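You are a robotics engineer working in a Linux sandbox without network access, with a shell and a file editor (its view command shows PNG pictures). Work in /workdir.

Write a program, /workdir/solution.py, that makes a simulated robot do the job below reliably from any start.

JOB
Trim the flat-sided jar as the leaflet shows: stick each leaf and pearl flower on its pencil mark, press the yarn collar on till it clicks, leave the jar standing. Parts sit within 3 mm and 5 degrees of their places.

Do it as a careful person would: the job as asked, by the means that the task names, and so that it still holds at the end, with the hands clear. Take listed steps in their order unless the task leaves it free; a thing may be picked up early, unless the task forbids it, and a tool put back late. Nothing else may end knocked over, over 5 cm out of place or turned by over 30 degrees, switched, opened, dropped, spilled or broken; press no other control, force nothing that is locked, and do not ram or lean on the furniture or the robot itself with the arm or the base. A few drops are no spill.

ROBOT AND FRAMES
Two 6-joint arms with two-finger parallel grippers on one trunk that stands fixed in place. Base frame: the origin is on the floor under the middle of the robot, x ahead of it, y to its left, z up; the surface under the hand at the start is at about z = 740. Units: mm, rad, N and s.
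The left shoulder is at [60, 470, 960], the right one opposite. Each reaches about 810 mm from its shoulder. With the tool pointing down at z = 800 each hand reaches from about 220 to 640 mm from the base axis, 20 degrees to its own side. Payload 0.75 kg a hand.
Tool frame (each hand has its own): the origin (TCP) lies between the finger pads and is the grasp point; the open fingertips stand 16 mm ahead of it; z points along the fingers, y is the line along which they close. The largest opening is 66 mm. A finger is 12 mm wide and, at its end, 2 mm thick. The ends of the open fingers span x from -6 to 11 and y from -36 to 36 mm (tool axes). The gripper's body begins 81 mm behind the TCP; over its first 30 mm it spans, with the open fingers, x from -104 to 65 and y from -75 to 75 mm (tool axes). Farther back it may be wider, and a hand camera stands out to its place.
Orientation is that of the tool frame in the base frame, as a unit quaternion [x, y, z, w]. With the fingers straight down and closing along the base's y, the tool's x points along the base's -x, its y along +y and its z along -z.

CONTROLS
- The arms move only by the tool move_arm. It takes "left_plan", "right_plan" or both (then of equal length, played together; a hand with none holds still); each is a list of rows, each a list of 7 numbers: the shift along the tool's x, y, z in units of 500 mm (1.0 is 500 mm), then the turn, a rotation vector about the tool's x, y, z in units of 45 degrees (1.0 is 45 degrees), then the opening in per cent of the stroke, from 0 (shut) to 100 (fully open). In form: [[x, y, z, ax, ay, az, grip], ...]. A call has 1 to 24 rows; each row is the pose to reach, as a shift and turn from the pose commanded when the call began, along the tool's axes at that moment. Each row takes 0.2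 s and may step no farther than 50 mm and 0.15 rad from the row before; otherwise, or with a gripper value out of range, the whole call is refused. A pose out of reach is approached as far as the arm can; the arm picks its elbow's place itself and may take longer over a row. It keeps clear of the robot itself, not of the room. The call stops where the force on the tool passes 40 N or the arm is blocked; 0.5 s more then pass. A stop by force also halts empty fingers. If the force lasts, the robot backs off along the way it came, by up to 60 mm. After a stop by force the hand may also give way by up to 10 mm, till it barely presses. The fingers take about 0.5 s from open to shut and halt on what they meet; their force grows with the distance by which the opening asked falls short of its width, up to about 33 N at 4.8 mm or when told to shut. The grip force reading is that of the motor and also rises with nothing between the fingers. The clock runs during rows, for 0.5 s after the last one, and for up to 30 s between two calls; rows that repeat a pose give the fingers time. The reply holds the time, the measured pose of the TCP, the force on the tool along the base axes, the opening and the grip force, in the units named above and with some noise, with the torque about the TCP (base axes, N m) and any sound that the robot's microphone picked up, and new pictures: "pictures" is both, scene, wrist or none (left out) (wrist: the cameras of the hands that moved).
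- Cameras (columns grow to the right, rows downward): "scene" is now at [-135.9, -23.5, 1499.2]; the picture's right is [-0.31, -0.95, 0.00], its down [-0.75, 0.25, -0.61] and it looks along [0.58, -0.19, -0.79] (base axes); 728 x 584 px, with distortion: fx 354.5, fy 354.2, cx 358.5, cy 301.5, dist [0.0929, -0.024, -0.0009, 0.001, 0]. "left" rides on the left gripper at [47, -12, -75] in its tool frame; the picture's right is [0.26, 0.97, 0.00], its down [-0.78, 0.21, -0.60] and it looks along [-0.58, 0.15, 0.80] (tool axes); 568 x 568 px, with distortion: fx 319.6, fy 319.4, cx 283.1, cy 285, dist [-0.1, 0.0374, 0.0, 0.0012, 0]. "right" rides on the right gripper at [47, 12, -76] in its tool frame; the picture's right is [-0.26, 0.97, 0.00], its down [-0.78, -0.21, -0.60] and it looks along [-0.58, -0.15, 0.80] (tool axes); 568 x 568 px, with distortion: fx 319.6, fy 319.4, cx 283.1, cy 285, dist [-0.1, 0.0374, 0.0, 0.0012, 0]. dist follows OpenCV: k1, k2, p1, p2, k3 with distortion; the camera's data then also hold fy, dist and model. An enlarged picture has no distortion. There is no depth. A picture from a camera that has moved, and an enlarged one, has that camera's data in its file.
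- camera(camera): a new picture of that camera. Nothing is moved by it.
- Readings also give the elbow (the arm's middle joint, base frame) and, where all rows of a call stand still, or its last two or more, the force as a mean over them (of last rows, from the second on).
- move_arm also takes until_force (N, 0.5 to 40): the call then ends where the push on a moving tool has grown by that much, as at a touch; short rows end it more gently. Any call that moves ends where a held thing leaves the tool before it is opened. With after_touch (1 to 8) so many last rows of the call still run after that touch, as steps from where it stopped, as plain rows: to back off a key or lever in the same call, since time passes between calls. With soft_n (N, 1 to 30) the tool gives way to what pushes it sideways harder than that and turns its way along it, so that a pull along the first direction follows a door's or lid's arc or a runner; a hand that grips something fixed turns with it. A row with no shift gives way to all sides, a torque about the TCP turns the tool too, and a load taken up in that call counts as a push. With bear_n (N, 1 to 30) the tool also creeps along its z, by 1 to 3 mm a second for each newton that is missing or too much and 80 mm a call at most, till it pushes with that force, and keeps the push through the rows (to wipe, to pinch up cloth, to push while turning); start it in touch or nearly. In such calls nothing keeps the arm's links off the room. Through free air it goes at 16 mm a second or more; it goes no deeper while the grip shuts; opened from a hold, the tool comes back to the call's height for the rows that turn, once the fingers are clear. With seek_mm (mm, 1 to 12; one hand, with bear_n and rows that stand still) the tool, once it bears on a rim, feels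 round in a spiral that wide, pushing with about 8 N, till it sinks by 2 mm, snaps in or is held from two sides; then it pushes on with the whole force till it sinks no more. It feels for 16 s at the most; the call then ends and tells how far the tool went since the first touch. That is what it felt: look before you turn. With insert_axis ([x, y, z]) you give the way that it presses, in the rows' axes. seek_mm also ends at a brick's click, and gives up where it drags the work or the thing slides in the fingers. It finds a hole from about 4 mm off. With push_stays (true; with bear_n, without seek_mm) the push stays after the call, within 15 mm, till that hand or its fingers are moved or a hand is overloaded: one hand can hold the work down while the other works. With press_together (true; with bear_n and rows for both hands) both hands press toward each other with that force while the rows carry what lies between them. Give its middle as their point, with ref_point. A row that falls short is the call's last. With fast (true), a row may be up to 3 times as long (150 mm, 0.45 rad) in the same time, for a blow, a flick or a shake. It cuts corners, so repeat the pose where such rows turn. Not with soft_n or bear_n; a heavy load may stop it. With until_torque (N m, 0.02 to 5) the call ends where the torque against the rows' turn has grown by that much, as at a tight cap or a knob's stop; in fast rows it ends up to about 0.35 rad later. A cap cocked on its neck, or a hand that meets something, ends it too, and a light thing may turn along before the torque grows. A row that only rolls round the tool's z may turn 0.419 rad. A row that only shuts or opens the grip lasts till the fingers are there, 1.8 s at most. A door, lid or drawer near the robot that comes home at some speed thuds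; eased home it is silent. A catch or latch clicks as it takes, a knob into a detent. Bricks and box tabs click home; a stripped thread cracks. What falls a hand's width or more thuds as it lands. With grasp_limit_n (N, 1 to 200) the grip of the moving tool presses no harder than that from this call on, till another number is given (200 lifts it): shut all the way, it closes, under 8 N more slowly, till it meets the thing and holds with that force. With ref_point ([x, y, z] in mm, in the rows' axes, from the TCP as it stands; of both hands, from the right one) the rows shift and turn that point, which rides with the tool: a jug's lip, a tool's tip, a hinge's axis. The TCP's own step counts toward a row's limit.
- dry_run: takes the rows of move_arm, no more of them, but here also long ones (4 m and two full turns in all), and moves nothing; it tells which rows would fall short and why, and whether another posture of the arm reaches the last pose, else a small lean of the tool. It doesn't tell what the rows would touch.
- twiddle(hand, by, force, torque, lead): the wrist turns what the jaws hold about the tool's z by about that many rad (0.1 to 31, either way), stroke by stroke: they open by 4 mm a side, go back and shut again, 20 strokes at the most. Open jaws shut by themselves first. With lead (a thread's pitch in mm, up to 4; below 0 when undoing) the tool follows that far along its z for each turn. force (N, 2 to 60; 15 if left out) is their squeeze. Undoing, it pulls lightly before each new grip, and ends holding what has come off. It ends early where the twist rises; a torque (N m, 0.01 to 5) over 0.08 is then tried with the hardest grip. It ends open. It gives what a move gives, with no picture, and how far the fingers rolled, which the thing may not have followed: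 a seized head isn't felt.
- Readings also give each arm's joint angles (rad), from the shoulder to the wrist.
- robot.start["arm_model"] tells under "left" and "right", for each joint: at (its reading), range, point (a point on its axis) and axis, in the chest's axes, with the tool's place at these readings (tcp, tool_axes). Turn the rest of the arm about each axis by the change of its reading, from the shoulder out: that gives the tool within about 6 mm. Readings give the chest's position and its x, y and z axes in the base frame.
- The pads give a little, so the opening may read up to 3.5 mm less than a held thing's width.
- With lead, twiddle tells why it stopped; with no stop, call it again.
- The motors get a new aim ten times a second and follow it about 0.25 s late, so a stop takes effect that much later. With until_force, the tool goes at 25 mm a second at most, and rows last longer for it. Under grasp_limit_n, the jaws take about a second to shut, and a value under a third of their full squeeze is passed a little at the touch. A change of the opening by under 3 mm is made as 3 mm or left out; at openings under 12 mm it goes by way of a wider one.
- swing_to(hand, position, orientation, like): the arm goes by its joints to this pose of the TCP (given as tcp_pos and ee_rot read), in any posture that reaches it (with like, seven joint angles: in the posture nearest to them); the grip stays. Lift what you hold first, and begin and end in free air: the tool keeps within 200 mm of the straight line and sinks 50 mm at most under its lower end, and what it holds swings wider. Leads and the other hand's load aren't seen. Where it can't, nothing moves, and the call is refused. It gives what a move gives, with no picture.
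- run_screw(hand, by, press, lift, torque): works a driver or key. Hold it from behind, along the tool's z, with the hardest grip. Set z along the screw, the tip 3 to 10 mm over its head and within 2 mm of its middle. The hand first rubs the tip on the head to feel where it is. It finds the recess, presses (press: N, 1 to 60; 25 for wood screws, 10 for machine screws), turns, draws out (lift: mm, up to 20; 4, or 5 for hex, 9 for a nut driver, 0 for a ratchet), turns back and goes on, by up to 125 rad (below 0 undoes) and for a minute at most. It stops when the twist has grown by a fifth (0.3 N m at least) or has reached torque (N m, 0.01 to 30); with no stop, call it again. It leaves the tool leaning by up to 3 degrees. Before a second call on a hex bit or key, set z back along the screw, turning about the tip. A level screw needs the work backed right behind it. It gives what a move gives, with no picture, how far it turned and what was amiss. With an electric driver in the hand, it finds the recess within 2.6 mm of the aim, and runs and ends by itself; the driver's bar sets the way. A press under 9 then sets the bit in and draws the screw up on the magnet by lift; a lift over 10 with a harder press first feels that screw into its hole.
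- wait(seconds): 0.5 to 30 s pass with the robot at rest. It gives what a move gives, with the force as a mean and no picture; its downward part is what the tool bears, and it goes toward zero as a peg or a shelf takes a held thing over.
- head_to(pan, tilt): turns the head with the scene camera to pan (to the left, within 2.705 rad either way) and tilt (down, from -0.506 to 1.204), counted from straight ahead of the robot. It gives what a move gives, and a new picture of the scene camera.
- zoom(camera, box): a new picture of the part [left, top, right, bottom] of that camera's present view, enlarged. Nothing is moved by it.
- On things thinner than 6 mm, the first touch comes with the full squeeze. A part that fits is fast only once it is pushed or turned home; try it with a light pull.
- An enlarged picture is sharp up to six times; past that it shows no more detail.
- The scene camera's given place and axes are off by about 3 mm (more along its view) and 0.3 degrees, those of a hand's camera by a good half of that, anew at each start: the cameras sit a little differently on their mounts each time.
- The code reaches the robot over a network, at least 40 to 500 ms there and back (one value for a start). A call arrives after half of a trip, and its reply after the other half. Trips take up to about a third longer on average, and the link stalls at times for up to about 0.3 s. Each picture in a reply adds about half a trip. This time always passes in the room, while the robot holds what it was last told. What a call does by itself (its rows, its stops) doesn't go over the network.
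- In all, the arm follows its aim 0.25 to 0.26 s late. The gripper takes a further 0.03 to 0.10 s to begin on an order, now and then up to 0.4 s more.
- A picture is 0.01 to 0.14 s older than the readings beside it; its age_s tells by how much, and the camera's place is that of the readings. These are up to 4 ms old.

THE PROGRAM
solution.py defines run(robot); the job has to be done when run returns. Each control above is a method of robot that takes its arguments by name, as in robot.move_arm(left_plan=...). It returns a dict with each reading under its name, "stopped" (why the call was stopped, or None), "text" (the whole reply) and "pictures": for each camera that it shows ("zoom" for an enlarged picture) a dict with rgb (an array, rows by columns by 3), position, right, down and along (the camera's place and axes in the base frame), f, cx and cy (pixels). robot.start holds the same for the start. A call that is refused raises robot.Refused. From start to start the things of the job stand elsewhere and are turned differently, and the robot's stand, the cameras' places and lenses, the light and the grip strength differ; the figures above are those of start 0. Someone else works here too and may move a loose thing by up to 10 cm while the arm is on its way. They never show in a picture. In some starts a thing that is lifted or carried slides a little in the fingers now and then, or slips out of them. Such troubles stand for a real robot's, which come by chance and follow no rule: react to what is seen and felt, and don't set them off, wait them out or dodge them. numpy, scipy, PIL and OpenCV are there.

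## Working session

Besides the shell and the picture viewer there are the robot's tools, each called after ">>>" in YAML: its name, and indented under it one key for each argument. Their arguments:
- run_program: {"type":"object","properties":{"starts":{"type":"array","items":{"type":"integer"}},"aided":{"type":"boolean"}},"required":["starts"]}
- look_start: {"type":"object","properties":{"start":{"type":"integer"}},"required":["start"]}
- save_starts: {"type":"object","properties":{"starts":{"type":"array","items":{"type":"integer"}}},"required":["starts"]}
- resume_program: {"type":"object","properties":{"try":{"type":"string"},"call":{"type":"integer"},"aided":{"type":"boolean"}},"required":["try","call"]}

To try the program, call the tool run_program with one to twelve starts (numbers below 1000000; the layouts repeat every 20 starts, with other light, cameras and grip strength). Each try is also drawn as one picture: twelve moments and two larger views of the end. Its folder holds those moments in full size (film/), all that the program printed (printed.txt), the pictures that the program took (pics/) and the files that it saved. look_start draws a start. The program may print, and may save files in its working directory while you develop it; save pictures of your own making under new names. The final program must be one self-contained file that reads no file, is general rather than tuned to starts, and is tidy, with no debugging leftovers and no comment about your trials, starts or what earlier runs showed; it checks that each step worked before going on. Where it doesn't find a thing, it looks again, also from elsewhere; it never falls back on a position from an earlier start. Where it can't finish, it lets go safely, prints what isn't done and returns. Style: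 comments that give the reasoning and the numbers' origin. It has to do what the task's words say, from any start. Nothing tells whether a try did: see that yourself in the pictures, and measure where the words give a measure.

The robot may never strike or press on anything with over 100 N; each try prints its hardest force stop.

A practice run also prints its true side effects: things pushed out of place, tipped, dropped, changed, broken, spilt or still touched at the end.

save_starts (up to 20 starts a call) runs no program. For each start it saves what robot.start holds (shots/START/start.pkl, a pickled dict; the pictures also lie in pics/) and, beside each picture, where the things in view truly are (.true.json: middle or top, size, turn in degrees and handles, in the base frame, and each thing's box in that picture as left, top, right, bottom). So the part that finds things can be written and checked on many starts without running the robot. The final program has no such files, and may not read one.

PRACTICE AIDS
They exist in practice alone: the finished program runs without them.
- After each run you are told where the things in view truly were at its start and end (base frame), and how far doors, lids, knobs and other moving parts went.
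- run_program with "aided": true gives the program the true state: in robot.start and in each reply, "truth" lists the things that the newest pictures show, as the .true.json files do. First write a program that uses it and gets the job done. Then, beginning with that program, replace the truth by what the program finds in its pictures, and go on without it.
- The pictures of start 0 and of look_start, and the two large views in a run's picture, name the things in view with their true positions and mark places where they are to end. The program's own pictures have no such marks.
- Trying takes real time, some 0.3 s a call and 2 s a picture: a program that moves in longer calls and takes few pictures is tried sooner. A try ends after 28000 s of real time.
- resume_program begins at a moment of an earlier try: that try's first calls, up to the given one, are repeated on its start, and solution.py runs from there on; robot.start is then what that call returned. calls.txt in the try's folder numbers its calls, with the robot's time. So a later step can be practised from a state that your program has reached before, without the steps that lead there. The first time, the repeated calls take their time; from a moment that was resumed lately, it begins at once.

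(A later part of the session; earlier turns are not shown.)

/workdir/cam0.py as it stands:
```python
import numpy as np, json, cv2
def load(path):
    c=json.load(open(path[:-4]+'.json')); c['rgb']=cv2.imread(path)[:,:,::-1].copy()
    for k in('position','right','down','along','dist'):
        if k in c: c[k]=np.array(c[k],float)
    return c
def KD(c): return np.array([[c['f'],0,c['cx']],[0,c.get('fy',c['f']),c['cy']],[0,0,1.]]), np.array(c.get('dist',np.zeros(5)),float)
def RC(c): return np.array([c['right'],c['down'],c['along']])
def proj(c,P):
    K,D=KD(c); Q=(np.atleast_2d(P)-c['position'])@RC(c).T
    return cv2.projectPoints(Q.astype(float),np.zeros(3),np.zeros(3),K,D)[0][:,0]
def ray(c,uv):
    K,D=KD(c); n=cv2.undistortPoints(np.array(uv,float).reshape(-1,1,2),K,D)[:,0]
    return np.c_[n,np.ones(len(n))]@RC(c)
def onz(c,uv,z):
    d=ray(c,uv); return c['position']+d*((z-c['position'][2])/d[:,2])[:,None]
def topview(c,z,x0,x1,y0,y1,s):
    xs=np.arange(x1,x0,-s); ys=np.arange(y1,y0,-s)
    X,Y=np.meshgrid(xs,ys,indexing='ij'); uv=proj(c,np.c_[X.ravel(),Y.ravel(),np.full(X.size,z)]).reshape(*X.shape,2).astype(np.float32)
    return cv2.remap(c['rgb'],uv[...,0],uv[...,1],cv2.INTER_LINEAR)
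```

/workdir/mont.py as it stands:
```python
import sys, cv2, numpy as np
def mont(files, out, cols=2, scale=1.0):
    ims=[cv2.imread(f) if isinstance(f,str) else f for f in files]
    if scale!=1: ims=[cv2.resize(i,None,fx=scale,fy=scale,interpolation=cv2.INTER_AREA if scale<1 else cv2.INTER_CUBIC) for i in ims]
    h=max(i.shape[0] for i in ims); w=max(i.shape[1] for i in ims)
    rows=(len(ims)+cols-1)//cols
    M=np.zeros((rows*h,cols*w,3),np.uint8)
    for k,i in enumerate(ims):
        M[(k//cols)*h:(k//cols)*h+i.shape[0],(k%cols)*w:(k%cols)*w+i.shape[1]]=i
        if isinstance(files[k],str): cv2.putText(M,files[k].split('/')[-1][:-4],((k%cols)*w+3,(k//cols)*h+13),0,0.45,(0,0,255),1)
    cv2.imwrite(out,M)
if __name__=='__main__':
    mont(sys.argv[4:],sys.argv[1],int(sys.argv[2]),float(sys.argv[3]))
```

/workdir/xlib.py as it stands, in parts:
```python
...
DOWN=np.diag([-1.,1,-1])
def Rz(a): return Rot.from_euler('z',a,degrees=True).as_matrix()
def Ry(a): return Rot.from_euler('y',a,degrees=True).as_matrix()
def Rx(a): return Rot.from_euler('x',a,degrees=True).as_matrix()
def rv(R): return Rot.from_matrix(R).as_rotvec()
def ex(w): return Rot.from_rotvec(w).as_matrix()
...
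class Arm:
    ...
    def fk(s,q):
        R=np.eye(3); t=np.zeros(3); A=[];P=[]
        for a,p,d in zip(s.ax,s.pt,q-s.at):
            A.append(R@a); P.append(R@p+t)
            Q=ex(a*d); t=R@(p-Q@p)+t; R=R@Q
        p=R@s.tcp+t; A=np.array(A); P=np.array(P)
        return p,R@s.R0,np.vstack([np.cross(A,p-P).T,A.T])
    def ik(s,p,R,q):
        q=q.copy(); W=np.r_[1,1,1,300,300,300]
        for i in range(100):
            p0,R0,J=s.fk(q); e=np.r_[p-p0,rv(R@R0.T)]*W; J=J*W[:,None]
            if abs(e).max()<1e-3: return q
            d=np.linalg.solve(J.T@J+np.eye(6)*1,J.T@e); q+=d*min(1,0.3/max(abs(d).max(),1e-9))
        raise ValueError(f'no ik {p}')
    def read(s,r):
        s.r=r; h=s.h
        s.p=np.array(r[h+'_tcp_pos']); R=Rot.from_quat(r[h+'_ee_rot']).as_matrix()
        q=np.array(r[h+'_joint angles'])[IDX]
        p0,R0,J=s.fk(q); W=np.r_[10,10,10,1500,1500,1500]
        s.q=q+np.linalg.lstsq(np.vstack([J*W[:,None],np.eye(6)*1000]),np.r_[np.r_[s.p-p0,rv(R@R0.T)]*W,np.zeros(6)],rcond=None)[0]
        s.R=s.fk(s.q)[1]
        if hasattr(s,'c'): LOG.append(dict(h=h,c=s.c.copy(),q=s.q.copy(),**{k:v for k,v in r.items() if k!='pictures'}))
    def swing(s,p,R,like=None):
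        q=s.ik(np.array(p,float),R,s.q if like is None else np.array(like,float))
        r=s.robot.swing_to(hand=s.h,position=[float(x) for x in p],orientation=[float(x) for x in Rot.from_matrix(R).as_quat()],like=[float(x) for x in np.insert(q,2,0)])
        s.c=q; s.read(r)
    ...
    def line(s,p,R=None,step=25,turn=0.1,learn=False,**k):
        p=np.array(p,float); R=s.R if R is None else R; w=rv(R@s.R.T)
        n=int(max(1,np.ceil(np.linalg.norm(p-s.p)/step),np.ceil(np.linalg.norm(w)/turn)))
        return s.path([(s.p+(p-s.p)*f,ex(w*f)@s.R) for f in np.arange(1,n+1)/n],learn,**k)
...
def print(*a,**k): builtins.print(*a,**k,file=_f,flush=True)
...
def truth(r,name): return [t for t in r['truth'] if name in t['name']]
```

View /workdir/pics/a.png

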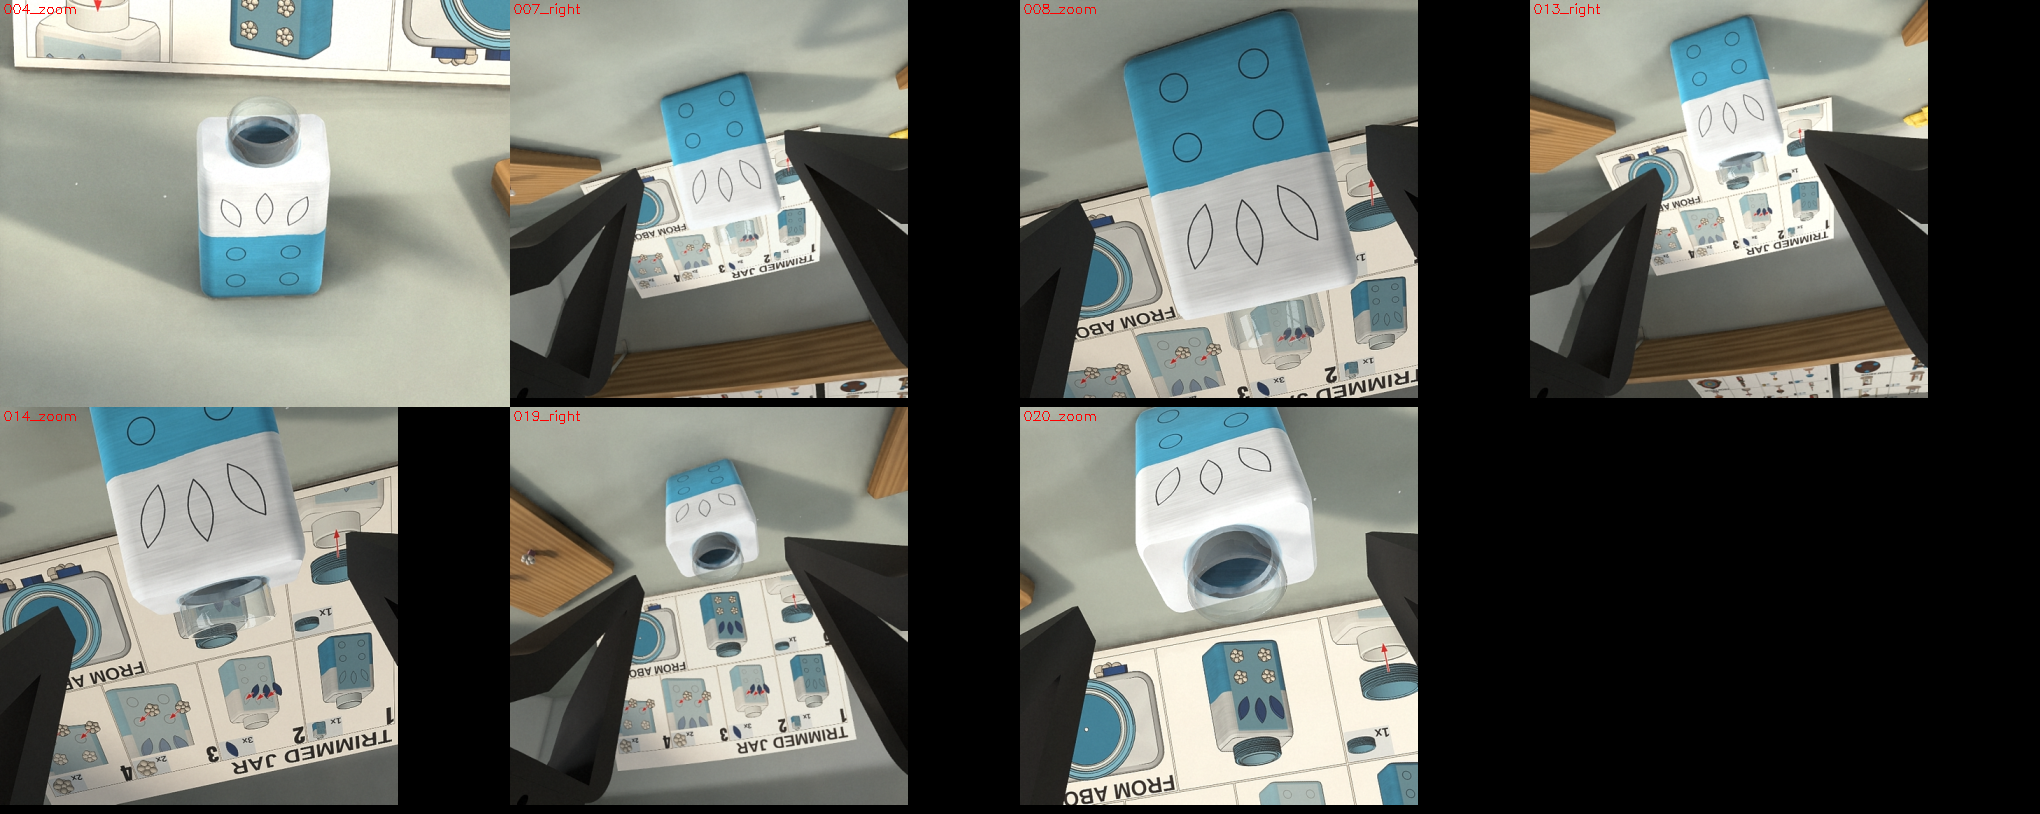

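```bash
cd /workdir; python3 - <<'EOF'
from cam0 import *
from mont import mont
np.set_printoptions(precision=2,suppress=True,linewidth=200)
ims=[]
for f,J in(('002_start0/pics/009_zoom',(455,-100)),('007_start3/pics/004_zoom',(505,-50)),('007_start3/pics/008_zoom',(505,-50)),('007_start3/pics/014_zoom',(505,-50))):
    c=load('runs/'+f+'.png'); s=0.2
    u=np.arange(-50,50,s); v=np.arange(140,-15,-s); U,V=np.meshgrid(u,v)
    uv=proj(c,np.c_[np.full(U.size,J[0]-25),J[1]-U.ravel(),740+V.ravel()]).reshape(*U.shape,2).astype(np.float32)
    im=cv2.remap(c['rgb'],uv[...,0],uv[...,1],cv2.INTER_CUBIC)
    g=cv2.GaussianBlur(im[...,2].astype(np.float32),(0,0),1); bg=cv2.morphologyEx(g,cv2.MORPH_CLOSE,np.ones((15,15)))
    m=(g/bg<0.85).astype(np.uint8)
    n,lab,st,ce=cv2.connectedComponentsWithStats(1-m,connectivity=4)
    print(f)
    for i in range(1,n):
        a=st[i,4]*s*s
        if 60<a<300:
            P=np.c_[U[lab==i],V[lab==i]]; w,e=np.linalg.eigh(np.cov(P.T)); d=e[:,1]*np.sign(e[1,1])
            print('  ',P.mean(0),round(a),'ang',round(np.degrees(np.arctan2(d[0],d[1])),1),np.sqrt(w),np.ptp(P@e,axis=0))
    ims.append(im[:,:,::-1].copy())
mont(ims,'pics/a.png',4,0.9)
EOF
```

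```text
002_start0/pics/009_zoom
   [ 2.19 85.2 ] 137 ang 0.1 [2.04 5.38] [ 8.4 23.6]
   [-17.44  82.29] 137 ang -22.1 [2.04 5.39] [ 8.47 23.58]
   [21.78 82.18] 137 ang 22.2 [2.03 5.39] [ 8.47 23.77]
   [-14.36  46.08] 84 ang -85.2 [2.56 2.61] [10.21 10.3 ]
   [18.81 45.98] 84 ang -81.6 [2.56 2.61] [10.13 10.35]
   [-14.35  20.88] 85 ang -74.7 [2.59 2.61] [10.23 10.33]
   [18.81 20.79] 84 ang 89.8 [2.56 2.62] [10.01 10.4 ]
007_start3/pics/004_zoom
   [ 3.55 87.48] 133 ang 0.2 [2.01 5.31] [ 8.4 23.4]
   [-15.95  84.6 ] 133 ang -22.1 [2.01 5.32] [ 8.32 23.4 ]
   [23.04 84.46] 132 ang 22.4 [2.  5.3] [ 8.34 23.14]
   [-12.97  48.72] 81 ang 87.8 [2.51 2.59] [ 9.87 10.07]
   [20.   48.59] 82 ang -86.9 [2.54 2.57] [10.05 10.11]
   [-13.01  23.75] 82 ang -84.9 [2.53 2.59] [ 9.99 10.17]
   [19.96 23.68] 82 ang -89.3 [2.52 2.58] [ 9.82 10.21]
007_start3/pics/008_zoom
   [41.68 88.83] 231 ang -5.6 [ 3.47 17.44] [14.81 50.65]
   [46.1  92.66] 218 ang -3.4 [2.19 8.59] [ 9.15 31.55]
   [-0.24 88.61] 133 ang -1.1 [2.02 5.3 ] [ 8.43 23.41]
   [19.03 86.12] 134 ang 21.0 [2.01 5.35] [ 8.33 23.43]
   [-19.41  85.3 ] 134 ang -23.4 [2.01 5.34] [ 8.38 23.29]
   [16.73 50.79] 82 ang 82.8 [2.54 2.57] [10.1 10.2]
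   [-15.63  50.13] 81 ang -80.2 [2.52 2.57] [10.03 10.19]
   [17.18 26.49] 81 ang 83.8 [2.52 2.57] [ 9.96 10.16]
   [-15.09  25.81] 82 ang -85.0 [2.54 2.57] [10.08 10.23]
007_start3/pics/014_zoom
   [ 43.21 113.32] 174 ang -8.3 [ 2.13 15.62] [13.43 47.62]
   [ 47.27 123.29] 158 ang -3.5 [1.57 8.64] [ 6.84 32.17]
   [ 2.25 88.9 ] 131 ang -1.3 [2.01 5.25] [ 8.26 23.21]
   [21.46 86.45] 132 ang 21.0 [2.  5.3] [ 8.26 23.36]
   [-16.84  85.57] 132 ang -23.6 [2.   5.29] [ 8.35 23.37]
   [19.27 51.43] 81 ang 88.9 [2.51 2.56] [ 9.84 10.04]<stdin>:11: RuntimeWarning: invalid value encountered in divide
```

View /workdir/pics/a.png

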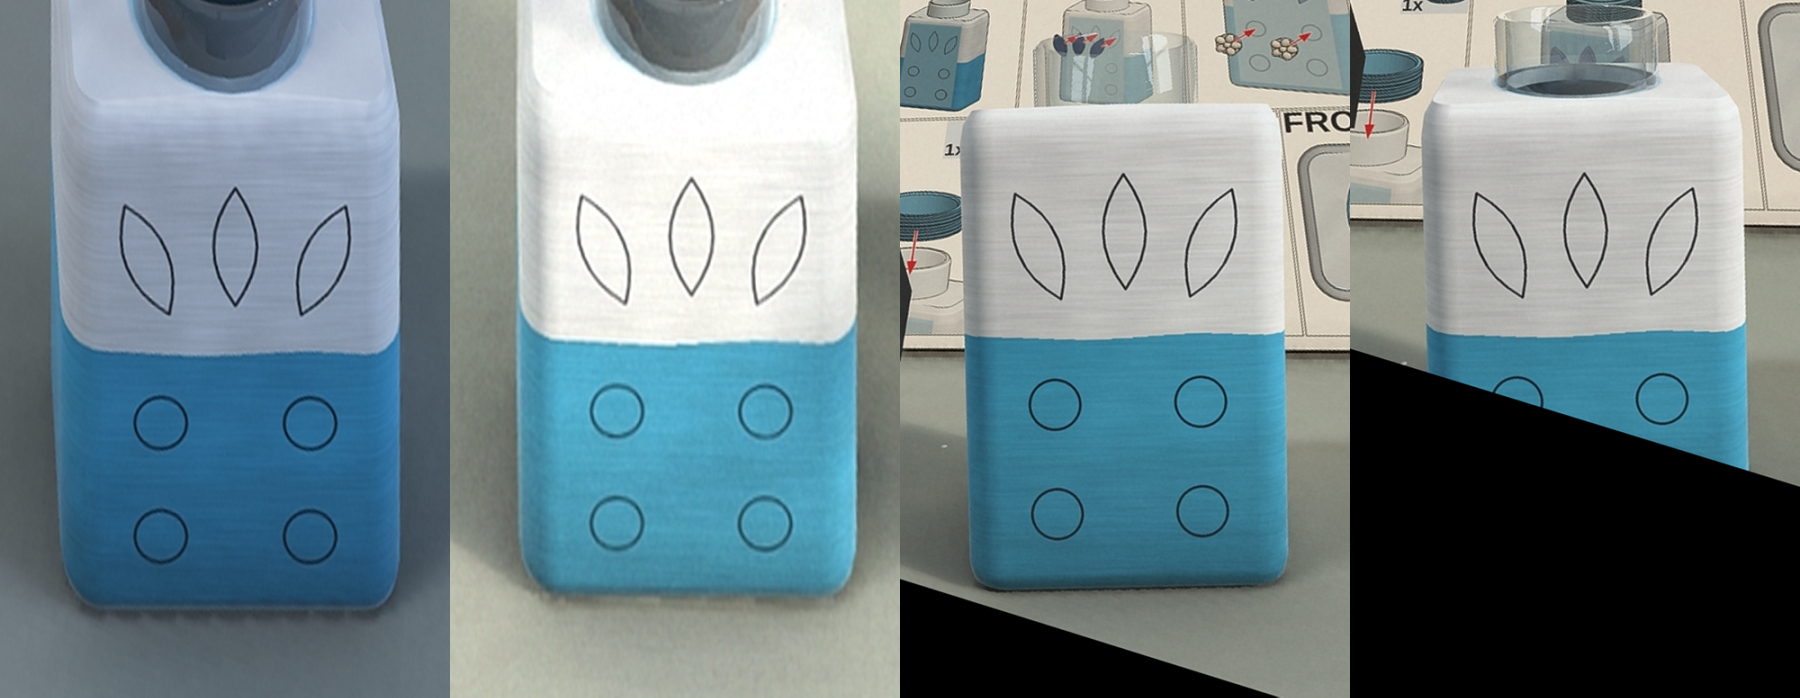

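```bash
cd /workdir
python3 - <<'EOF'
from cam0 import *
from mont import mont
import pickle
from scipy.spatial.transform import Rotation as Rot
np.set_printoptions(precision=3,suppress=True,linewidth=200)
ims=[]
for st in (0,3,9):
  s=pickle.load(open(f'shots/{st}/start.pkl','rb'))
  for h in('left','right'):
    c=dict(s['pictures'][h]); p=np.array(s[h+'_tcp_pos']); R=Rot.from_quat(s[h+'_ee_rot']).as_matrix()
    print(st,h,(c['position']-p)@R,c['right']@R,c['along']@R,c['f'],c['dist'])
    for sg in(-1,1):
        sc=0.1; X,Z=np.meshgrid(np.arange(-15,25,sc),np.arange(-30,22,sc))
        uv=proj(c,p+np.c_[X.ravel(),np.full(X.size,33*sg),Z.ravel()]@R.T).reshape(*X.shape,2).astype(np.float32)
        im=cv2.remap(c['rgb'],uv[...,0],uv[...,1],cv2.INTER_CUBIC)[:,:,::-1]
        im=(255*(im/255.)**0.5).astype(np.uint8).copy()
        for x in range(-10,25,5): cv2.line(im,((x+15)*10,0),((x+15)*10,520),(0,0,255) if x==0 else (0,160,0),1)
        for z in range(-20,25,5): cv2.line(im,(0,(z+30)*10),(400,(z+30)*10),(0,0,255) if z==0 else (0,160,0),1)
        if st!=9: ims.append(im)
mont(ims,'pics/a.png',4,0.8)
EOF
```

```text
0 left [ 46.422 -12.395 -74.593] [0.257 0.966 0.001] [-0.576  0.153  0.803] 319.6 [-0.1    0.037  0.     0.001  0.   ]
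0 right [ 46.653  12.578 -75.484] [-0.254  0.967  0.001] [-0.576 -0.152  0.803] 319.6 [-0.1    0.037  0.     0.001  0.   ]
3 left [ 47.944 -12.643 -74.459] [ 0.257  0.966 -0.   ] [-0.576  0.153  0.803] 319.6 [-0.1    0.037  0.     0.001  0.   ]
3 right [ 47.527  12.189 -75.367] [-0.256  0.967  0.001] [-0.575 -0.153  0.804] 319.6 [-0.1    0.037  0.     0.001  0.   ]
9 left [ 47.341 -13.296 -74.287] [0.255 0.967 0.001] [-0.576  0.151  0.804] 319.6 [-0.1    0.037  0.     0.001  0.   ]
9 right [ 46.706  11.78  -75.282] [-0.257  0.966  0.001] [-0.575 -0.154  0.804] 319.6 [-0.1    0.037  0.     0.001  0.   ]
```

View /workdir/pics/a.png

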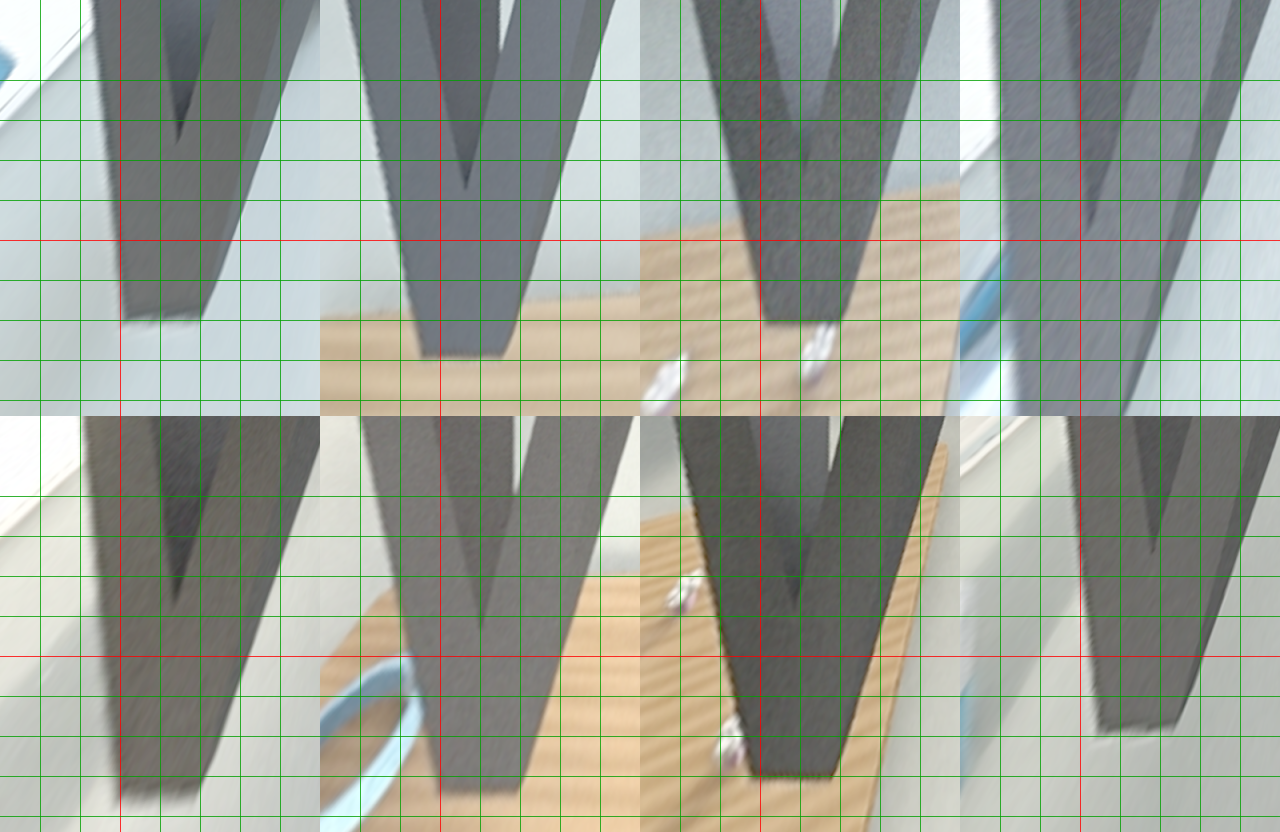

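View /workdir/runs/007_start3/film.png

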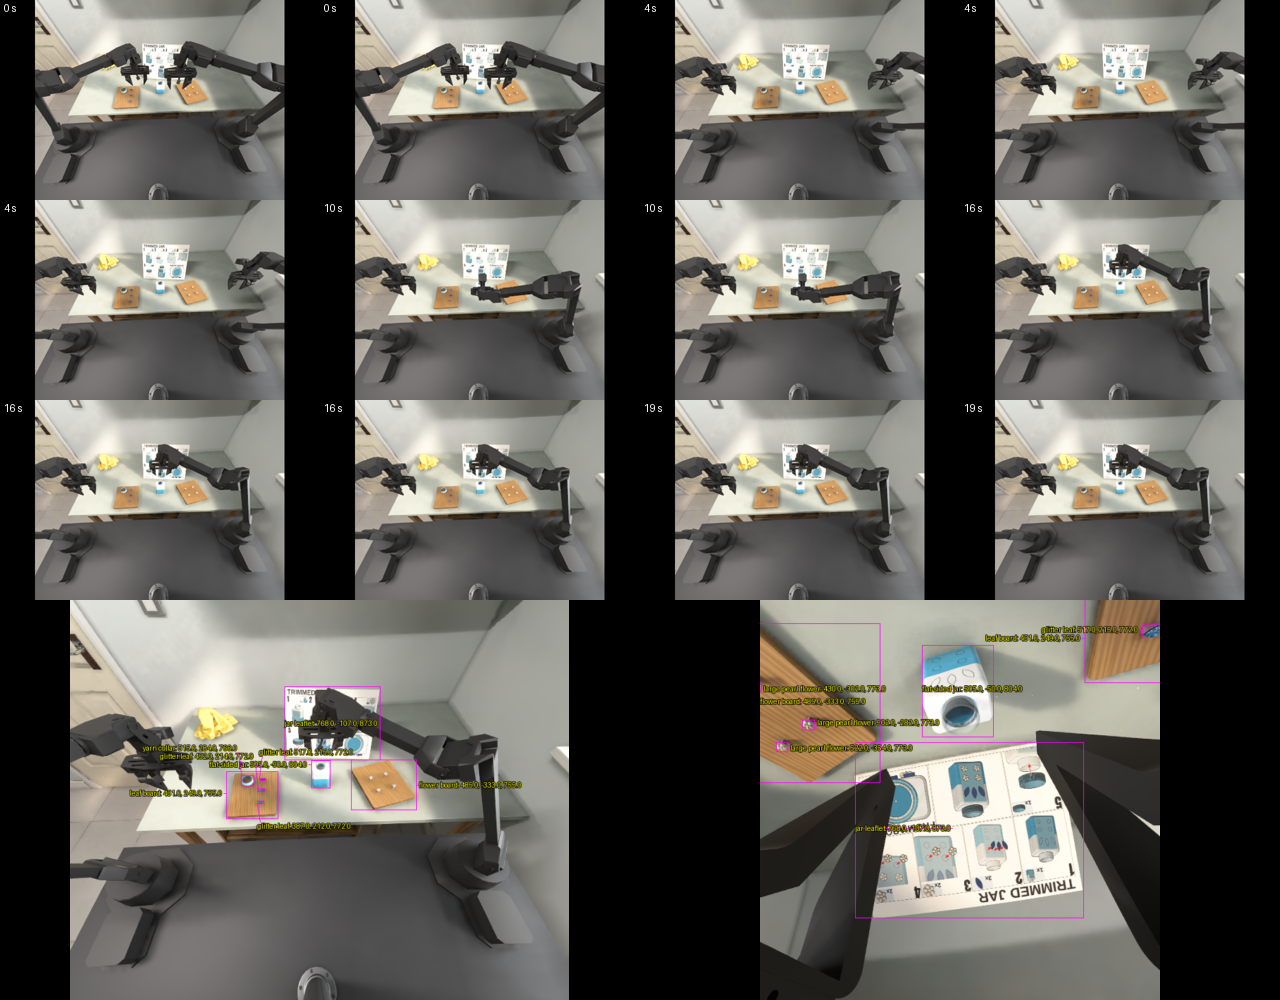

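```bash
cd /workdir; cat > xvis.py <<'EOF'
import cv2
from scipy.optimize import least_squares
from scipy.ndimage import map_coordinates, gaussian_filter1d
def T_(R,p):
    T=np.eye(4); T[:3,:3]=R; T[:3,3]=p; return T
def inv(T): return T_(T[:3,:3].T,-T[:3,:3].T@T[:3,3])
def app(T,P): return np.asarray(P,float)@T[:3,:3].T+T[:3,3]
class Pic:
    def __init__(s,d):
        s.rgb=np.asarray(d['rgb']); s.f=np.array([d['f'],d.get('fy',d['f'])]); s.c=np.array([d['cx'],d['cy']]); s.dist=np.array(d.get('dist',np.zeros(5)),float)
        s.T=T_(Rot.from_matrix(np.array([d['right'],d['down'],d['along']]).T).as_matrix(),d['position'])
    def px(s,Q):
        x,y=np.moveaxis(Q[...,:2]/np.maximum(Q[...,2:],1),-1,0); k1,k2,p1,p2,k3=s.dist; r=np.minimum(x*x+y*y,4)
        g=1+r*(k1+r*(k2+r*k3))
        return np.stack([x*g+2*p1*x*y+p2*(r+2*x*x),y*g+p1*(r+2*y*y)+2*p2*x*y],-1)*s.f+s.c
    def rays(s,uv):
        n=cv2.undistortPoints(((np.asarray(uv,float)-s.c)/s.f).reshape(-1,1,2),np.eye(3),s.dist)[:,0]
        return np.c_[n,np.ones(len(n))]
def sample(img,uv):
    uv=uv.astype(np.float32); return cv2.remap(img,uv[...,0],uv[...,1],cv2.INTER_LINEAR,borderMode=cv2.BORDER_REPLICATE)
def lens(a,b,n=12,lim=0.9):
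    r=(a*a+b*b)/(2*b); t=np.linspace(-lim,lim,n)*np.arcsin(a/r)
    P=np.c_[r*np.cos(t)-(r-b),r*np.sin(t)]; N=np.c_[np.cos(t),np.sin(t)]
    return np.vstack([P,-P]),np.vstack([N,-N])
def ring(r,n=20):
    t=np.arange(n)*2*np.pi/n; N=np.c_[np.cos(t),np.sin(t)]; return r*N,N
# jar frame: x=u (right), y=v (up), z=out of the face, origin on the face at the foot
MARKS=[(-19.5,79,22),(0,82,0),(19.5,79,-22),(-16.5,43,0),(16.5,43,0),(-16.5,18,0),(16.5,18,0)]
def outlines(which,n=12):
    Ps,Ns,K=[],[],[]
    for k in which:
        u,v,a=MARKS[k]; P,N=lens(12.9,4.85,n) if k<3 else ring(5.75,2*n)
        R=Rz(a)[:2,:2]; Ps.append(P@R.T+[u,v]); Ns.append(N@R.T); K+=[k]*len(P)
    z=lambda A:np.c_[np.vstack(A),np.zeros(len(K))]
    return z(Ps),z(Ns),np.array(K)
def fit_marks(pic,C,which=range(7),reach=25,turn=12):
    """C: jar -> camera guess"""
    img=np.log(pic.rgb[...,1:].astype(np.float32).sum(2)+12)
    s=0.4; U,V=np.meshgrid(np.arange(-32-reach,32+reach,s),np.arange(8-reach,100+reach,s))
    G=cv2.GaussianBlur(sample(cv2.GaussianBlur(img,(0,0),max(.3,pic.f[0]/C[2,3]*s*.4)),pic.px(app(C,np.dstack([U,V,0*U])))),(0,0),.6)
    D=np.minimum(cv2.morphologyEx(G,cv2.MORPH_BLACKHAT,np.ones((5,5),np.uint8)),.25)
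    D=cv2.GaussianBlur(D,(0,0),2)-cv2.GaussianBlur(D,(0,0),6)
    P,N,K=outlines(which,30); best=(-1,)
    mid=np.array([0,54,0])
    for a in np.arange(-turn,turn+.1,3):
      for sc in (.94,1,1.06):
        Q=(P-mid)@Rz(a).T*sc+mid; t=np.zeros((int(100/s),int(72/s)),np.float32)
        np.add.at(t,(np.round((Q[:,1]-4)/s).astype(int),np.round((Q[:,0]+36)/s).astype(int)),1/len(P))
        M=cv2.matchTemplate(D,t,cv2.TM_CCORR); _,m,_,(i,j)=cv2.minMaxLoc(M)
        if m>best[0]: best=(m,Q+[U[j,i]+36,V[j,i]-4,0])
    def moved(x): return C@T_(ex(x[3:]),x[:3]+mid-ex(x[3:])@mid)
    def onface(Cx,rays):
        I=inv(Cx); d=rays@I[:3,:3].T; return I[:3,3]-d*(I[2,3]/d[:,2:])
    prior=np.r_[30,30,30,.1,.1,.2]
    rays=app(C,best[1])
    x=least_squares(lambda x:np.r_[(onface(moved(x),rays)-P)[::10,:2].ravel(),x/prior],np.zeros(6),x_scale=prior).x
    P,N,K=outlines(which)
    for w in (2.5,1.5,.8,.8):
        t=np.arange(-w-.8,w+.81,.1); Q=app(moved(x),P[:,None]+t[:,None]*N[:,None]); uv=pic.px(Q)
        I=gaussian_filter1d(sample(img,uv),1.5,axis=1); r=np.minimum(I[:,:-16],I[:,16:])-I[:,8:-8]; r2=(I[:,:-16]+I[:,16:])/2-I[:,8:-8]
        j=np.clip((r+r2).argmax(1),1,r.shape[1]-2); i=np.arange(len(P))
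        ok=(r[i,j]>.06)&((uv>2)&(uv<np.array(img.shape[::-1])-3)).all((1,2))
        a,b,c=r2[i,j-1],r2[i,j],r2[i,j+1]; off=t[j+8]+.1*np.clip((a-c)/(2*(a-2*b+c)-1e-9),-1,1)
        rays=app(moved(x),P+off[:,None]*N)[ok]
        res=lambda x:((onface(moved(x),rays)-P[ok])*N[ok]).sum(1)
        x=least_squares(lambda x:np.r_[res(x)/(.12*w),x/prior*.5],x,x_scale=prior,loss='soft_l1').x
    e=res(x); good=abs(e)<.3
    return moved(x),dict(score=best[0],n=good.sum(),rms=np.sqrt(np.mean(e[good]**2)),rays=rays[good],P=P[ok][good],N=N[ok][good],K=K[ok][good])
def standing(x,y,yaw):
    R=Rz(yaw)@Rx(90); return T_(R,np.array([x,y,740])+25*R[:,2])
EOF
cat > e5.py <<'EOF'
def run(robot):
    arms={h:Arm(robot,h) for h in('left','right')}; park={'left':[300,400,1000],'right':[300,-500,1000]}
    for h in arms: arms[h].swing(park[h],DOWN)
    r=robot.camera(camera='scene'); t=truth(r,'sided')[0]; J=standing(*t['centre'][:2],t['yaw']); mid=app(J,[0,55,0])
    rng=np.random.default_rng(1); out=[]
    for h,a in arms.items():
        cam=inv(T_(Rot.from_quat(robot.start[h+'_ee_rot']).as_matrix(),robot.start[h+'_tcp_pos']))@Pic(robot.start['pictures'][h]).T
        n=0
        for k in range(500):
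            R=Rz(rng.uniform(-50,50))@Ry(-rng.uniform(-10,60))@Rx(rng.uniform(-25,25))@DOWN
            d=(R@cam[:3,:3])@np.array([rng.uniform(-.2,.2),rng.uniform(-.55,-.25),1]); d/=np.linalg.norm(d)
            p=mid-d*rng.uniform(190,260)-R@cam[:3,3]
            if d[0]<.45 or p[2]<850 or p[0]>mid[0]-60: continue
            try: q=a.ik(p,R,np.array([.9,.4,1.3,0,1.3,.9])*[1,1,1,1,1,1])
            except ValueError: continue
            if (q<a.rng[:,0]+.1).any() or (q>a.rng[:,1]-.1).any() or q[2]<.35 or q[4]<.3: continue
            a.swing(p,R,q)
            pic=Pic(robot.camera(camera=h)['pictures'][h]); C,i=fit_marks(pic,inv(pic.T)@J)
            out.append(dict(h=h,q=a.q,c=a.c,T=pic.T,C=C,J=J,cam=cam,i=i,p=a.p,R=a.R))
            E=inv(pic.T)@J@inv(C); tool=inv(cam); E=cam@E@inv(cam)
            print(h,a.q,i['n'],round(i['rms'],3),'err in tool',E[:3,3],np.degrees(rv(E[:3,:3])))
            n+=1
            if n==12: break
        a.line(a.p+[0,0,60]); a.swing(park[h],DOWN,[.1,-.3,2.1,0,1.3,.1])
    pickle.dump(out,open('pnp.pkl','wb'))
EOF
cat xlib.py xvis.py e5.py > solution.py
```

```text
(no output)
```

>>> run_program:
  starts: [6]
  aided: true

```text
start 6: the program ran to its end; ended at 58 s after 55 calls; force stops 0; side effects: none; picture: runs/008_start6/film.png
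truly, at the start (base frame, mm): flat-sided jar middle [455.0, 50.0, 804.0], turned -90.0 degrees; glitter leaf middle [342.0, 307.0, 772.0], turned -77.0 degrees; glitter leaf middle [405.0, 322.0, 772.0], turned -77.0 degrees; glitter leaf middle [468.0, 336.0, 772.0], turned -77.0 degrees; large pearl flower middle [389.0, -188.0, 773.0], turned -88.0 degrees; large pearl flower middle [391.0, -263.0, 773.0], turned -71.0 degrees; large pearl flower middle [464.0, -185.0, 773.0], turned -54.0 degrees; large pearl flower middle [466.0, -260.0, 773.0], turned -37.0 degrees; yarn collar middle [444.0, 439.0, 766.0], turned -30.0 degrees; flower board middle [435.0, -231.0, 755.0], turned -88.0 degrees; leaf board middle [397.0, 356.0, 755.0], turned -77.0 degrees
truly, at the end (base frame, mm): flat-sided jar middle [455.0, 50.0, 804.0], turned -90.0 degrees; glitter leaf middle [342.0, 307.0, 772.0], turned -77.0 degrees; glitter leaf middle [405.0, 322.0, 772.0], turned -77.0 degrees; glitter leaf middle [468.0, 336.0, 772.0], turned -77.0 degrees; large pearl flower middle [389.0, -188.0, 773.0], turned -88.0 degrees; large pearl flower middle [391.0, -263.0, 773.0], turned -71.0 degrees; large pearl flower middle [464.0, -185.0, 773.0], turned -54.0 degrees; large pearl flower middle [466.0, -260.0, 773.0], turned -37.0 degrees; yarn collar middle [444.0, 439.0, 766.0], turned -30.0 degrees; leaf board middle [397.0, 356.0, 755.0], turned -77.0 degrees; flower board middle [435.0, -231.0, 755.0], turned -88.0 degrees
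```

```bash
cd /workdir; D=$(ls -d runs/*|tail -1); cat $D/dbg.txt | tr -s ' '
```

```text
left [ 1.3 0.4 2.04 -1.6 0.76 2.46] 159 0.137 err in tool [11.73 1.79 -8.81] [-0.25 0.84 -0.21]
left [ 1.1 0.72 1.02 -0.32 1.51 1.72] 88 0.153 err in tool [ 6.14 -1.97 -5.51] [ 0.77 0.23 -0.3 ]
left [ 1.05 0.22 2.12 -1.33 0.37 1.85] 157 0.137 err in tool [ 8.7 -2.78 -8.65] [ 0.51 0.5 -0.84]
left [ 1.24 0.24 2.05 -1.23 0.62 1.66] 142 0.154 err in tool [ 9.36 -4.27 -8.03] [ 0.71 0.35 -0.34]
left [ 1.22 0.53 1.47 -0.72 1. 1.15] 158 0.143 err in tool [ 6.73 -3.54 -6.93] [ 0.82 -0.23 -0.22]
left [ 1.13 0.88 0.64 -0.32 1.79 1.78] 66 0.154 err in tool [ 7.49 -2.39 -6.42] [ 0.69 -0. -0.41]
left [ 0.9 0.23 1.99 -0.04 0.35 0.22] 121 0.145 err in tool [ 2.22 -2.17 -8.51] [-0.18 -1.29 -1.01]
left [ 0.99 0.4 1.45 -0.19 1.14 1.91] 89 0.149 err in tool [ 6.92 -0.86 -6.85] [ 0.78 0.34 -0.69]
left [ 1.32 0.8 1.21 -0.86 1.42 1.82] 161 0.137 err in tool [ 9.7 -1.56 -5.85] [ 0.46 0.22 -0.12]
left [ 1.21 0.46 1.81 -1.11 0.72 1.95] 162 0.124 err in tool [ 9.08 -1.56 -7.81] [ 0.3 0.46 -0.49]
left [ 1.3 0.54 1.43 -0.71 1.26 1.77] 119 0.143 err in tool [ 7.63 -1.91 -6.3 ] [ 0.68 0.29 -0.25]
left [0.83 0.27 2. 0.34 0.34 0.24] 133 0.154 err in tool [ 1.61 -0.07 -8.24] [-0.18 -1.64 -0.91]
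right [ 1.1 0.47 1.74 -0.71 0.34 1.04] 49 0.114 err in tool [-17.19 3.04 17.7 ] [1.52 1.52 1.44]
right [ 1.25 0.79 1.12 -0.69 1.01 0.9 ] 164 0.131 err in tool [ 2.54 -16.35 7.94] [0.45 3.1 0.72]
right [ 1.34 0.73 1.46 -1.19 1.01 1.86] 56 0.124 err in tool [-13.26 7.7 16.51] [ 0.68 1.76 -1.6 ]
right [ 1.24 0.77 0.93 -0.56 1.25 1.68] 133 0.158 err in tool [-10.21 -12.74 7.09] [ 2.85 1.89 -0.01]
right [ 1.39 0.57 1.7 -1.09 0.92 1.82] 51 0.121 err in tool [-12.09 8.01 13.52] [ 2.21 0.18 -0.17]
right [ 1.25 0.83 0.97 -0.63 1.34 1.46] 125 0.116 err in tool [ -6.24 -13.66 8.49] [ 2.21 2.87 -0.24]
right [ 1.25 0.8 0.94 -0.42 1.31 0.83] 140 0.155 err in tool [ 0.2 -13.25 5.13] [-0.2 3.31 0.01]
right [ 1.32 0.78 1.32 -0.94 0.98 1.84] 51 0.104 err in tool [-1.75 16.57 8.64] [ 4.02 -1.41 1.62]
right [ 1.14 0.64 1.37 -0.51 0.91 1.05] 98 0.131 err in tool [ -2.79 -16.34 5.4 ] [0.98 2.48 0.96]
right [ 1.15 0.38 1.82 -0.8 0.37 1.35] 47 0.113 err in tool [-17.73 6.46 19.49] [2.33 1.07 1.42]
right [ 1.24 0.81 1.08 -0.59 1.16 1.89] 124 0.119 err in tool [-11.99 -12.06 7.63] [3.17 1.49 0.15]
right [ 1.24 0.63 1.27 -0.61 0.92 1.05] 155 0.138 err in tool [ -1.07 -17.39 6. ] [1. 2.79 0.86]
```

```bash
cd /workdir; cat > an1.py <<'EOF'
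exec(open('xlib.py').read().split('import builtins')[0]); exec(open('xvis.py').read())
from cam0 import load
import glob
D='runs/008_start6'; out=pickle.load(open(D+'/pnp.pkl','rb')); st=pickle.load(open('shots/6/start.pkl','rb'))
class R_: start=st
files=sorted(glob.glob(D+'/pics/*_left.png')+glob.glob(D+'/pics/*_right.png'))[2:]
for o,f in zip(out,files):
    pic=Pic(load(f)); o['C'],o['i']=fit_marks(pic,inv(pic.T)@o['J'],reach=45); 
print([int(o['i']['n']) for o in out])
# shape
def onface(Cx,rays):
    I=inv(Cx); d=rays@I[:3,:3].T; return I[:3,3]-d*(I[2,3]/d[:,2:])
G=[o for o in out if o['i']['n']>115]
E=[((onface(o['C'],o['i']['rays'])-o['i']['P'])*o['i']['N']).sum(1) for o in G]
K=np.concatenate([o['i']['K'] for o in G]); N=np.vstack([o['i']['N'] for o in G]); P=np.vstack([o['i']['P'] for o in G]); E=np.concatenate(E)
for k in range(7):
    m=K==k; d=P[m,:2]-MARKS[k][:2]; ax=Rz(MARKS[k][2])[:2,1]; t=(d@ax)/12.9
    A=np.c_[N[m,:2],np.ones(m.sum()),t*t,d[:,0]*N[m,1]-d[:,1]*N[m,0]] if k<3 else np.c_[N[m,:2],np.ones(m.sum())]
    x=np.linalg.lstsq(A,E[m],rcond=None)[0]; print(k,x*np.r_[1,1,1,1,57][:len(x)],np.std(E[m]-A@x).round(3))
for h in('left','right'):
    a=Arm(R_,h); O=[o for o in out if o['h']==h and o['i']['n']>80]
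    def res(x,full):
        r=[]
        for o in O:
            q=o['q']+x[:6]
            if full:
                p,R,J=a.fk(q); q=q+x[12:18]*np.r_[J[2,:3]/500,J[2,3:]/200]
            p,R,_=a.fk(q); p0,R0,_=a.fk(o['q'])
            T=T_(R,p)@inv(T_(R0,p0))@o['T']@T_(ex(x[9:12]),x[6:9])
            e=inv(o['J'])@T@o['C']; r.append(np.r_[app(e,[0,54,0])-[0,54,0],np.degrees(rv(e[:3,:3]))])
        return np.array(r)
    for full in(0,1):
        pr=np.r_[[.05]*6,[1.5]*3,[.003]*3,[.03]*6]
        x=least_squares(lambda x:np.r_[(res(x,full)/.4).ravel(),x/pr],np.zeros(18),x_scale=pr).x
        print(h,len(O),'dq',np.degrees(x[:6]),'cam',x[6:9],np.degrees(x[9:12]),'sag',np.degrees(x[12:]),'rms',res(x,full).std(0))
    print(res(x,1))
EOF
python3 an1.py | tr -s ' '
```

```text
[159, 88, 157, 142, 158, 66, 121, 89, 161, 162, 119, 133, 155, 164, 136, 133, 115, 125, 140, 155, 98, 143, 124, 155]
0 [-0.05 0.07 -0.13 0.03 0.2 ] 0.093
1 [ 0. 0.04 -0.12 -0.03 -0. ] 0.091
2 [ 0.05 0.07 -0.13 0.01 -0.16] 0.094
3 [-0.03 0.03 -0.06] 0.102
4 [ 0.06 0. -0.05] 0.102
5 [-0.04 -0.03 -0.04] 0.099
6 [ 0.03 -0.03 -0.05] 0.104
left 11 dq [-0.1 -0.31 0.77 0.84 -1.58 0.16] cam [ 0.08 1.28 -8.05] [-0.49 0.13 0.1 ] sag [0. 0. 0. 0. 0. 0.] rms [0.57 0.41 0.41 0.14 0.09 0.1 ]
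left 11 dq [-0.09 -0.46 1.48 0.63 -1.54 0.26] cam [ 0.2 1.15 -8.38] [-0.39 0.11 0.08] sag [ 0. -0.17 1.16 -0.09 0.06 0. ] rms [0.42 0.29 0.43 0.14 0.11 0.11]
[[ 0.57 0.19 -0.17 -0.55 -0.17 0.22]
 [ 0.31 0. 0.32 -0.29 -0.02 0.01]
 [ 0.24 0.05 0.57 -0.19 -0.33 0.2 ]
 [-0.72 0.41 -0.44 -0.34 0. 0.3 ]
 [ 0.68 0.1 -0.27 -0.21 0.05 0.32]
 [ 0.07 -0.04 -0.46 -0.04 -0.26 0.33]
 [-0.22 -0.25 -0.45 -0.29 -0.17 0.04]
 [ 0.07 0.44 -0.58 -0.47 -0.13 0.12]
 [-0.3 -0.31 0.1 -0.4 -0.23 0.24]
 [-0.53 -0.59 0.55 -0.33 -0.01 0.04]
 [-0.04 -0.06 0.52 -0.19 -0.11 0.2 ]]
right 12 dq [-1.66 0.09 -0.48 2.81 2.48 -2.09] cam [-0.68 1.62 2.51] [-0.22 0.29 0.22] sag [0. 0. 0. 0. 0. 0.] rms [0.4 0.41 0.4 0.17 0.09 0.14]
right 12 dq [-1.69 -0.03 -1.13 2.85 2.37 -2.22] cam [-0.72 1.44 2.67] [-0.28 0.23 0.18] sag [ 0. -0.05 -1.1 -0.17 0.15 -0. ] rms [0.36 0.32 0.39 0.17 0.08 0.15]
[[-0.6 0.57 -0.39 0.27 -0.38 0.07]
 [ 0.58 -0.01 -0.31 -0.01 -0.32 0.2 ]
 [ 0.4 0.12 0.09 -0.06 -0.4 0.4 ]
 [-0.04 -0.35 0.11 -0.03 -0.25 -0.1 ]
 [-0.62 -0.39 0.43 -0.44 -0.22 0.2 ]
 [ 0.15 0.08 0.33 0. -0.32 -0.07]
 [-0.19 -0.19 -0.41 -0.07 -0.22 -0.02]
 [-0.15 0.22 -0.21 0.05 -0.17 0.07]
 [-0.16 -0.22 0.67 -0.2 -0.32 0.08]
 [ 0. -0.01 0.61 0.08 -0.26 0.32]
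 [ 0.11 0.62 -0.18 0.14 -0.43 -0.03]
 [ 0.42 -0.32 -0.42 0.1 -0.35 0.14]]
```

```bash
cd /workdir; sed -i 's/lens(12.9,4.85,n) if k<3 else ring(5.75,2\*n)/lens(12.6,4.73,n) if k<3 else ring(5.7,2*n)/' xvis.py; cat > an2.py <<'EOF'
exec(open('an1.py').read().split('# shape')[0])
def onface(Cx,rays):
    I=inv(Cx); d=rays@I[:3,:3].T; return I[:3,3]-d*(I[2,3]/d[:,2:])
for h in('left','right'):
    a=Arm(R_,h); O=[o for o in out if o['h']==h and o['i']['n']>60]
    def res(x):
        r=[]
        for k,o in enumerate(O):
            p,R,_=a.fk(o['q']+x[:6]+x[19+6*k:25+6*k]); p0,R0,_=a.fk(o['q'])
            T=T_(R,p)@inv(T_(R0,p0))@o['T']@T_(ex(x[9:12]),x[6:9]); i=o['i']
            rays=i['rays']/i['rays'][:,2:]*[1+x[12],1+x[12],1]
            J=o['J']@T_(np.eye(3),[0,x[13],x[14]])
            r.append(((onface(inv(T)@J,rays)-i['P']*(1+x[15]))*i['N']).sum(1))
        return np.concatenate(r)
    for fp,zp in((1e-6,10),(.05,1.5),(.05,10)):
        pr=np.r_[[.05]*6,1.5,1.5,zp,[.003]*3,fp,1,.01,1e-6,1,1,1,[.0007]*6*len(O)]
        s=least_squares(lambda x:np.r_[res(x)/.2,x/pr],np.zeros(len(pr)),x_scale=pr); x=s.x
        print(h,'cost',round(s.cost,1),'dq',np.degrees(x[:6]),'cam',x[6:9],np.degrees(x[9:12]),'f%',round(x[12]*100,2),'v',x[13].round(2),'q',x[19:].reshape(-1,6).std(0)*1e3)
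EOF
python3 an2.py | tr -s ' '
```

```text
[168, 97, 165, 147, 163, 78, 132, 95, 167, 168, 135, 143, 166, 168, 138, 151, 120, 127, 150, 156, 97, 156, 125, 159]
left cost 338.6 dq [ 0.05 -0.02 0.55 0.38 -1.52 0.51] cam [ 1.01 1.09 -7.75] [-0.39 0.27 0.2 ] f% 0.0 v -0.63 q [0.79 0.96 1.05 0.61 0.93 0.62]
left cost 348.0 dq [ 0.05 0. 0.56 0.38 -1.55 0.54] cam [ 1.03 0.47 -5.91] [-0.53 0.27 0.21] f% 0.88 v -1.21 q [0.78 0.98 1.04 0.66 0.92 0.59]
left cost 338.5 dq [ 0.05 -0.01 0.54 0.38 -1.52 0.51] cam [ 1.02 0.99 -7.37] [-0.42 0.27 0.2 ] f% 0.2 v -0.72 q [0.79 0.96 1.05 0.62 0.92 0.61]
right cost 327.5 dq [-1.77 -0.1 -0.15 2.92 2.15 -2.32] cam [-0.5 1.35 3.04] [-0.25 0.35 0.25] f% -0.0 v -0.27 q [0.96 0.54 0.9 0.85 0.68 0.85]
right cost 329.0 dq [-1.79 -0.08 -0.18 2.92 2.16 -2.34] cam [-0.49 1.52 2.44] [-0.21 0.35 0.26] f% -0.23 v -0.17 q [0.94 0.56 0.9 0.84 0.7 0.83]
right cost 327.5 dq [-1.77 -0.11 -0.15 2.92 2.15 -2.32] cam [-0.49 1.36 2.94] [-0.24 0.35 0.25] f% -0.06 v -0.26 q [0.96 0.54 0.9 0.85 0.68 0.84]
```

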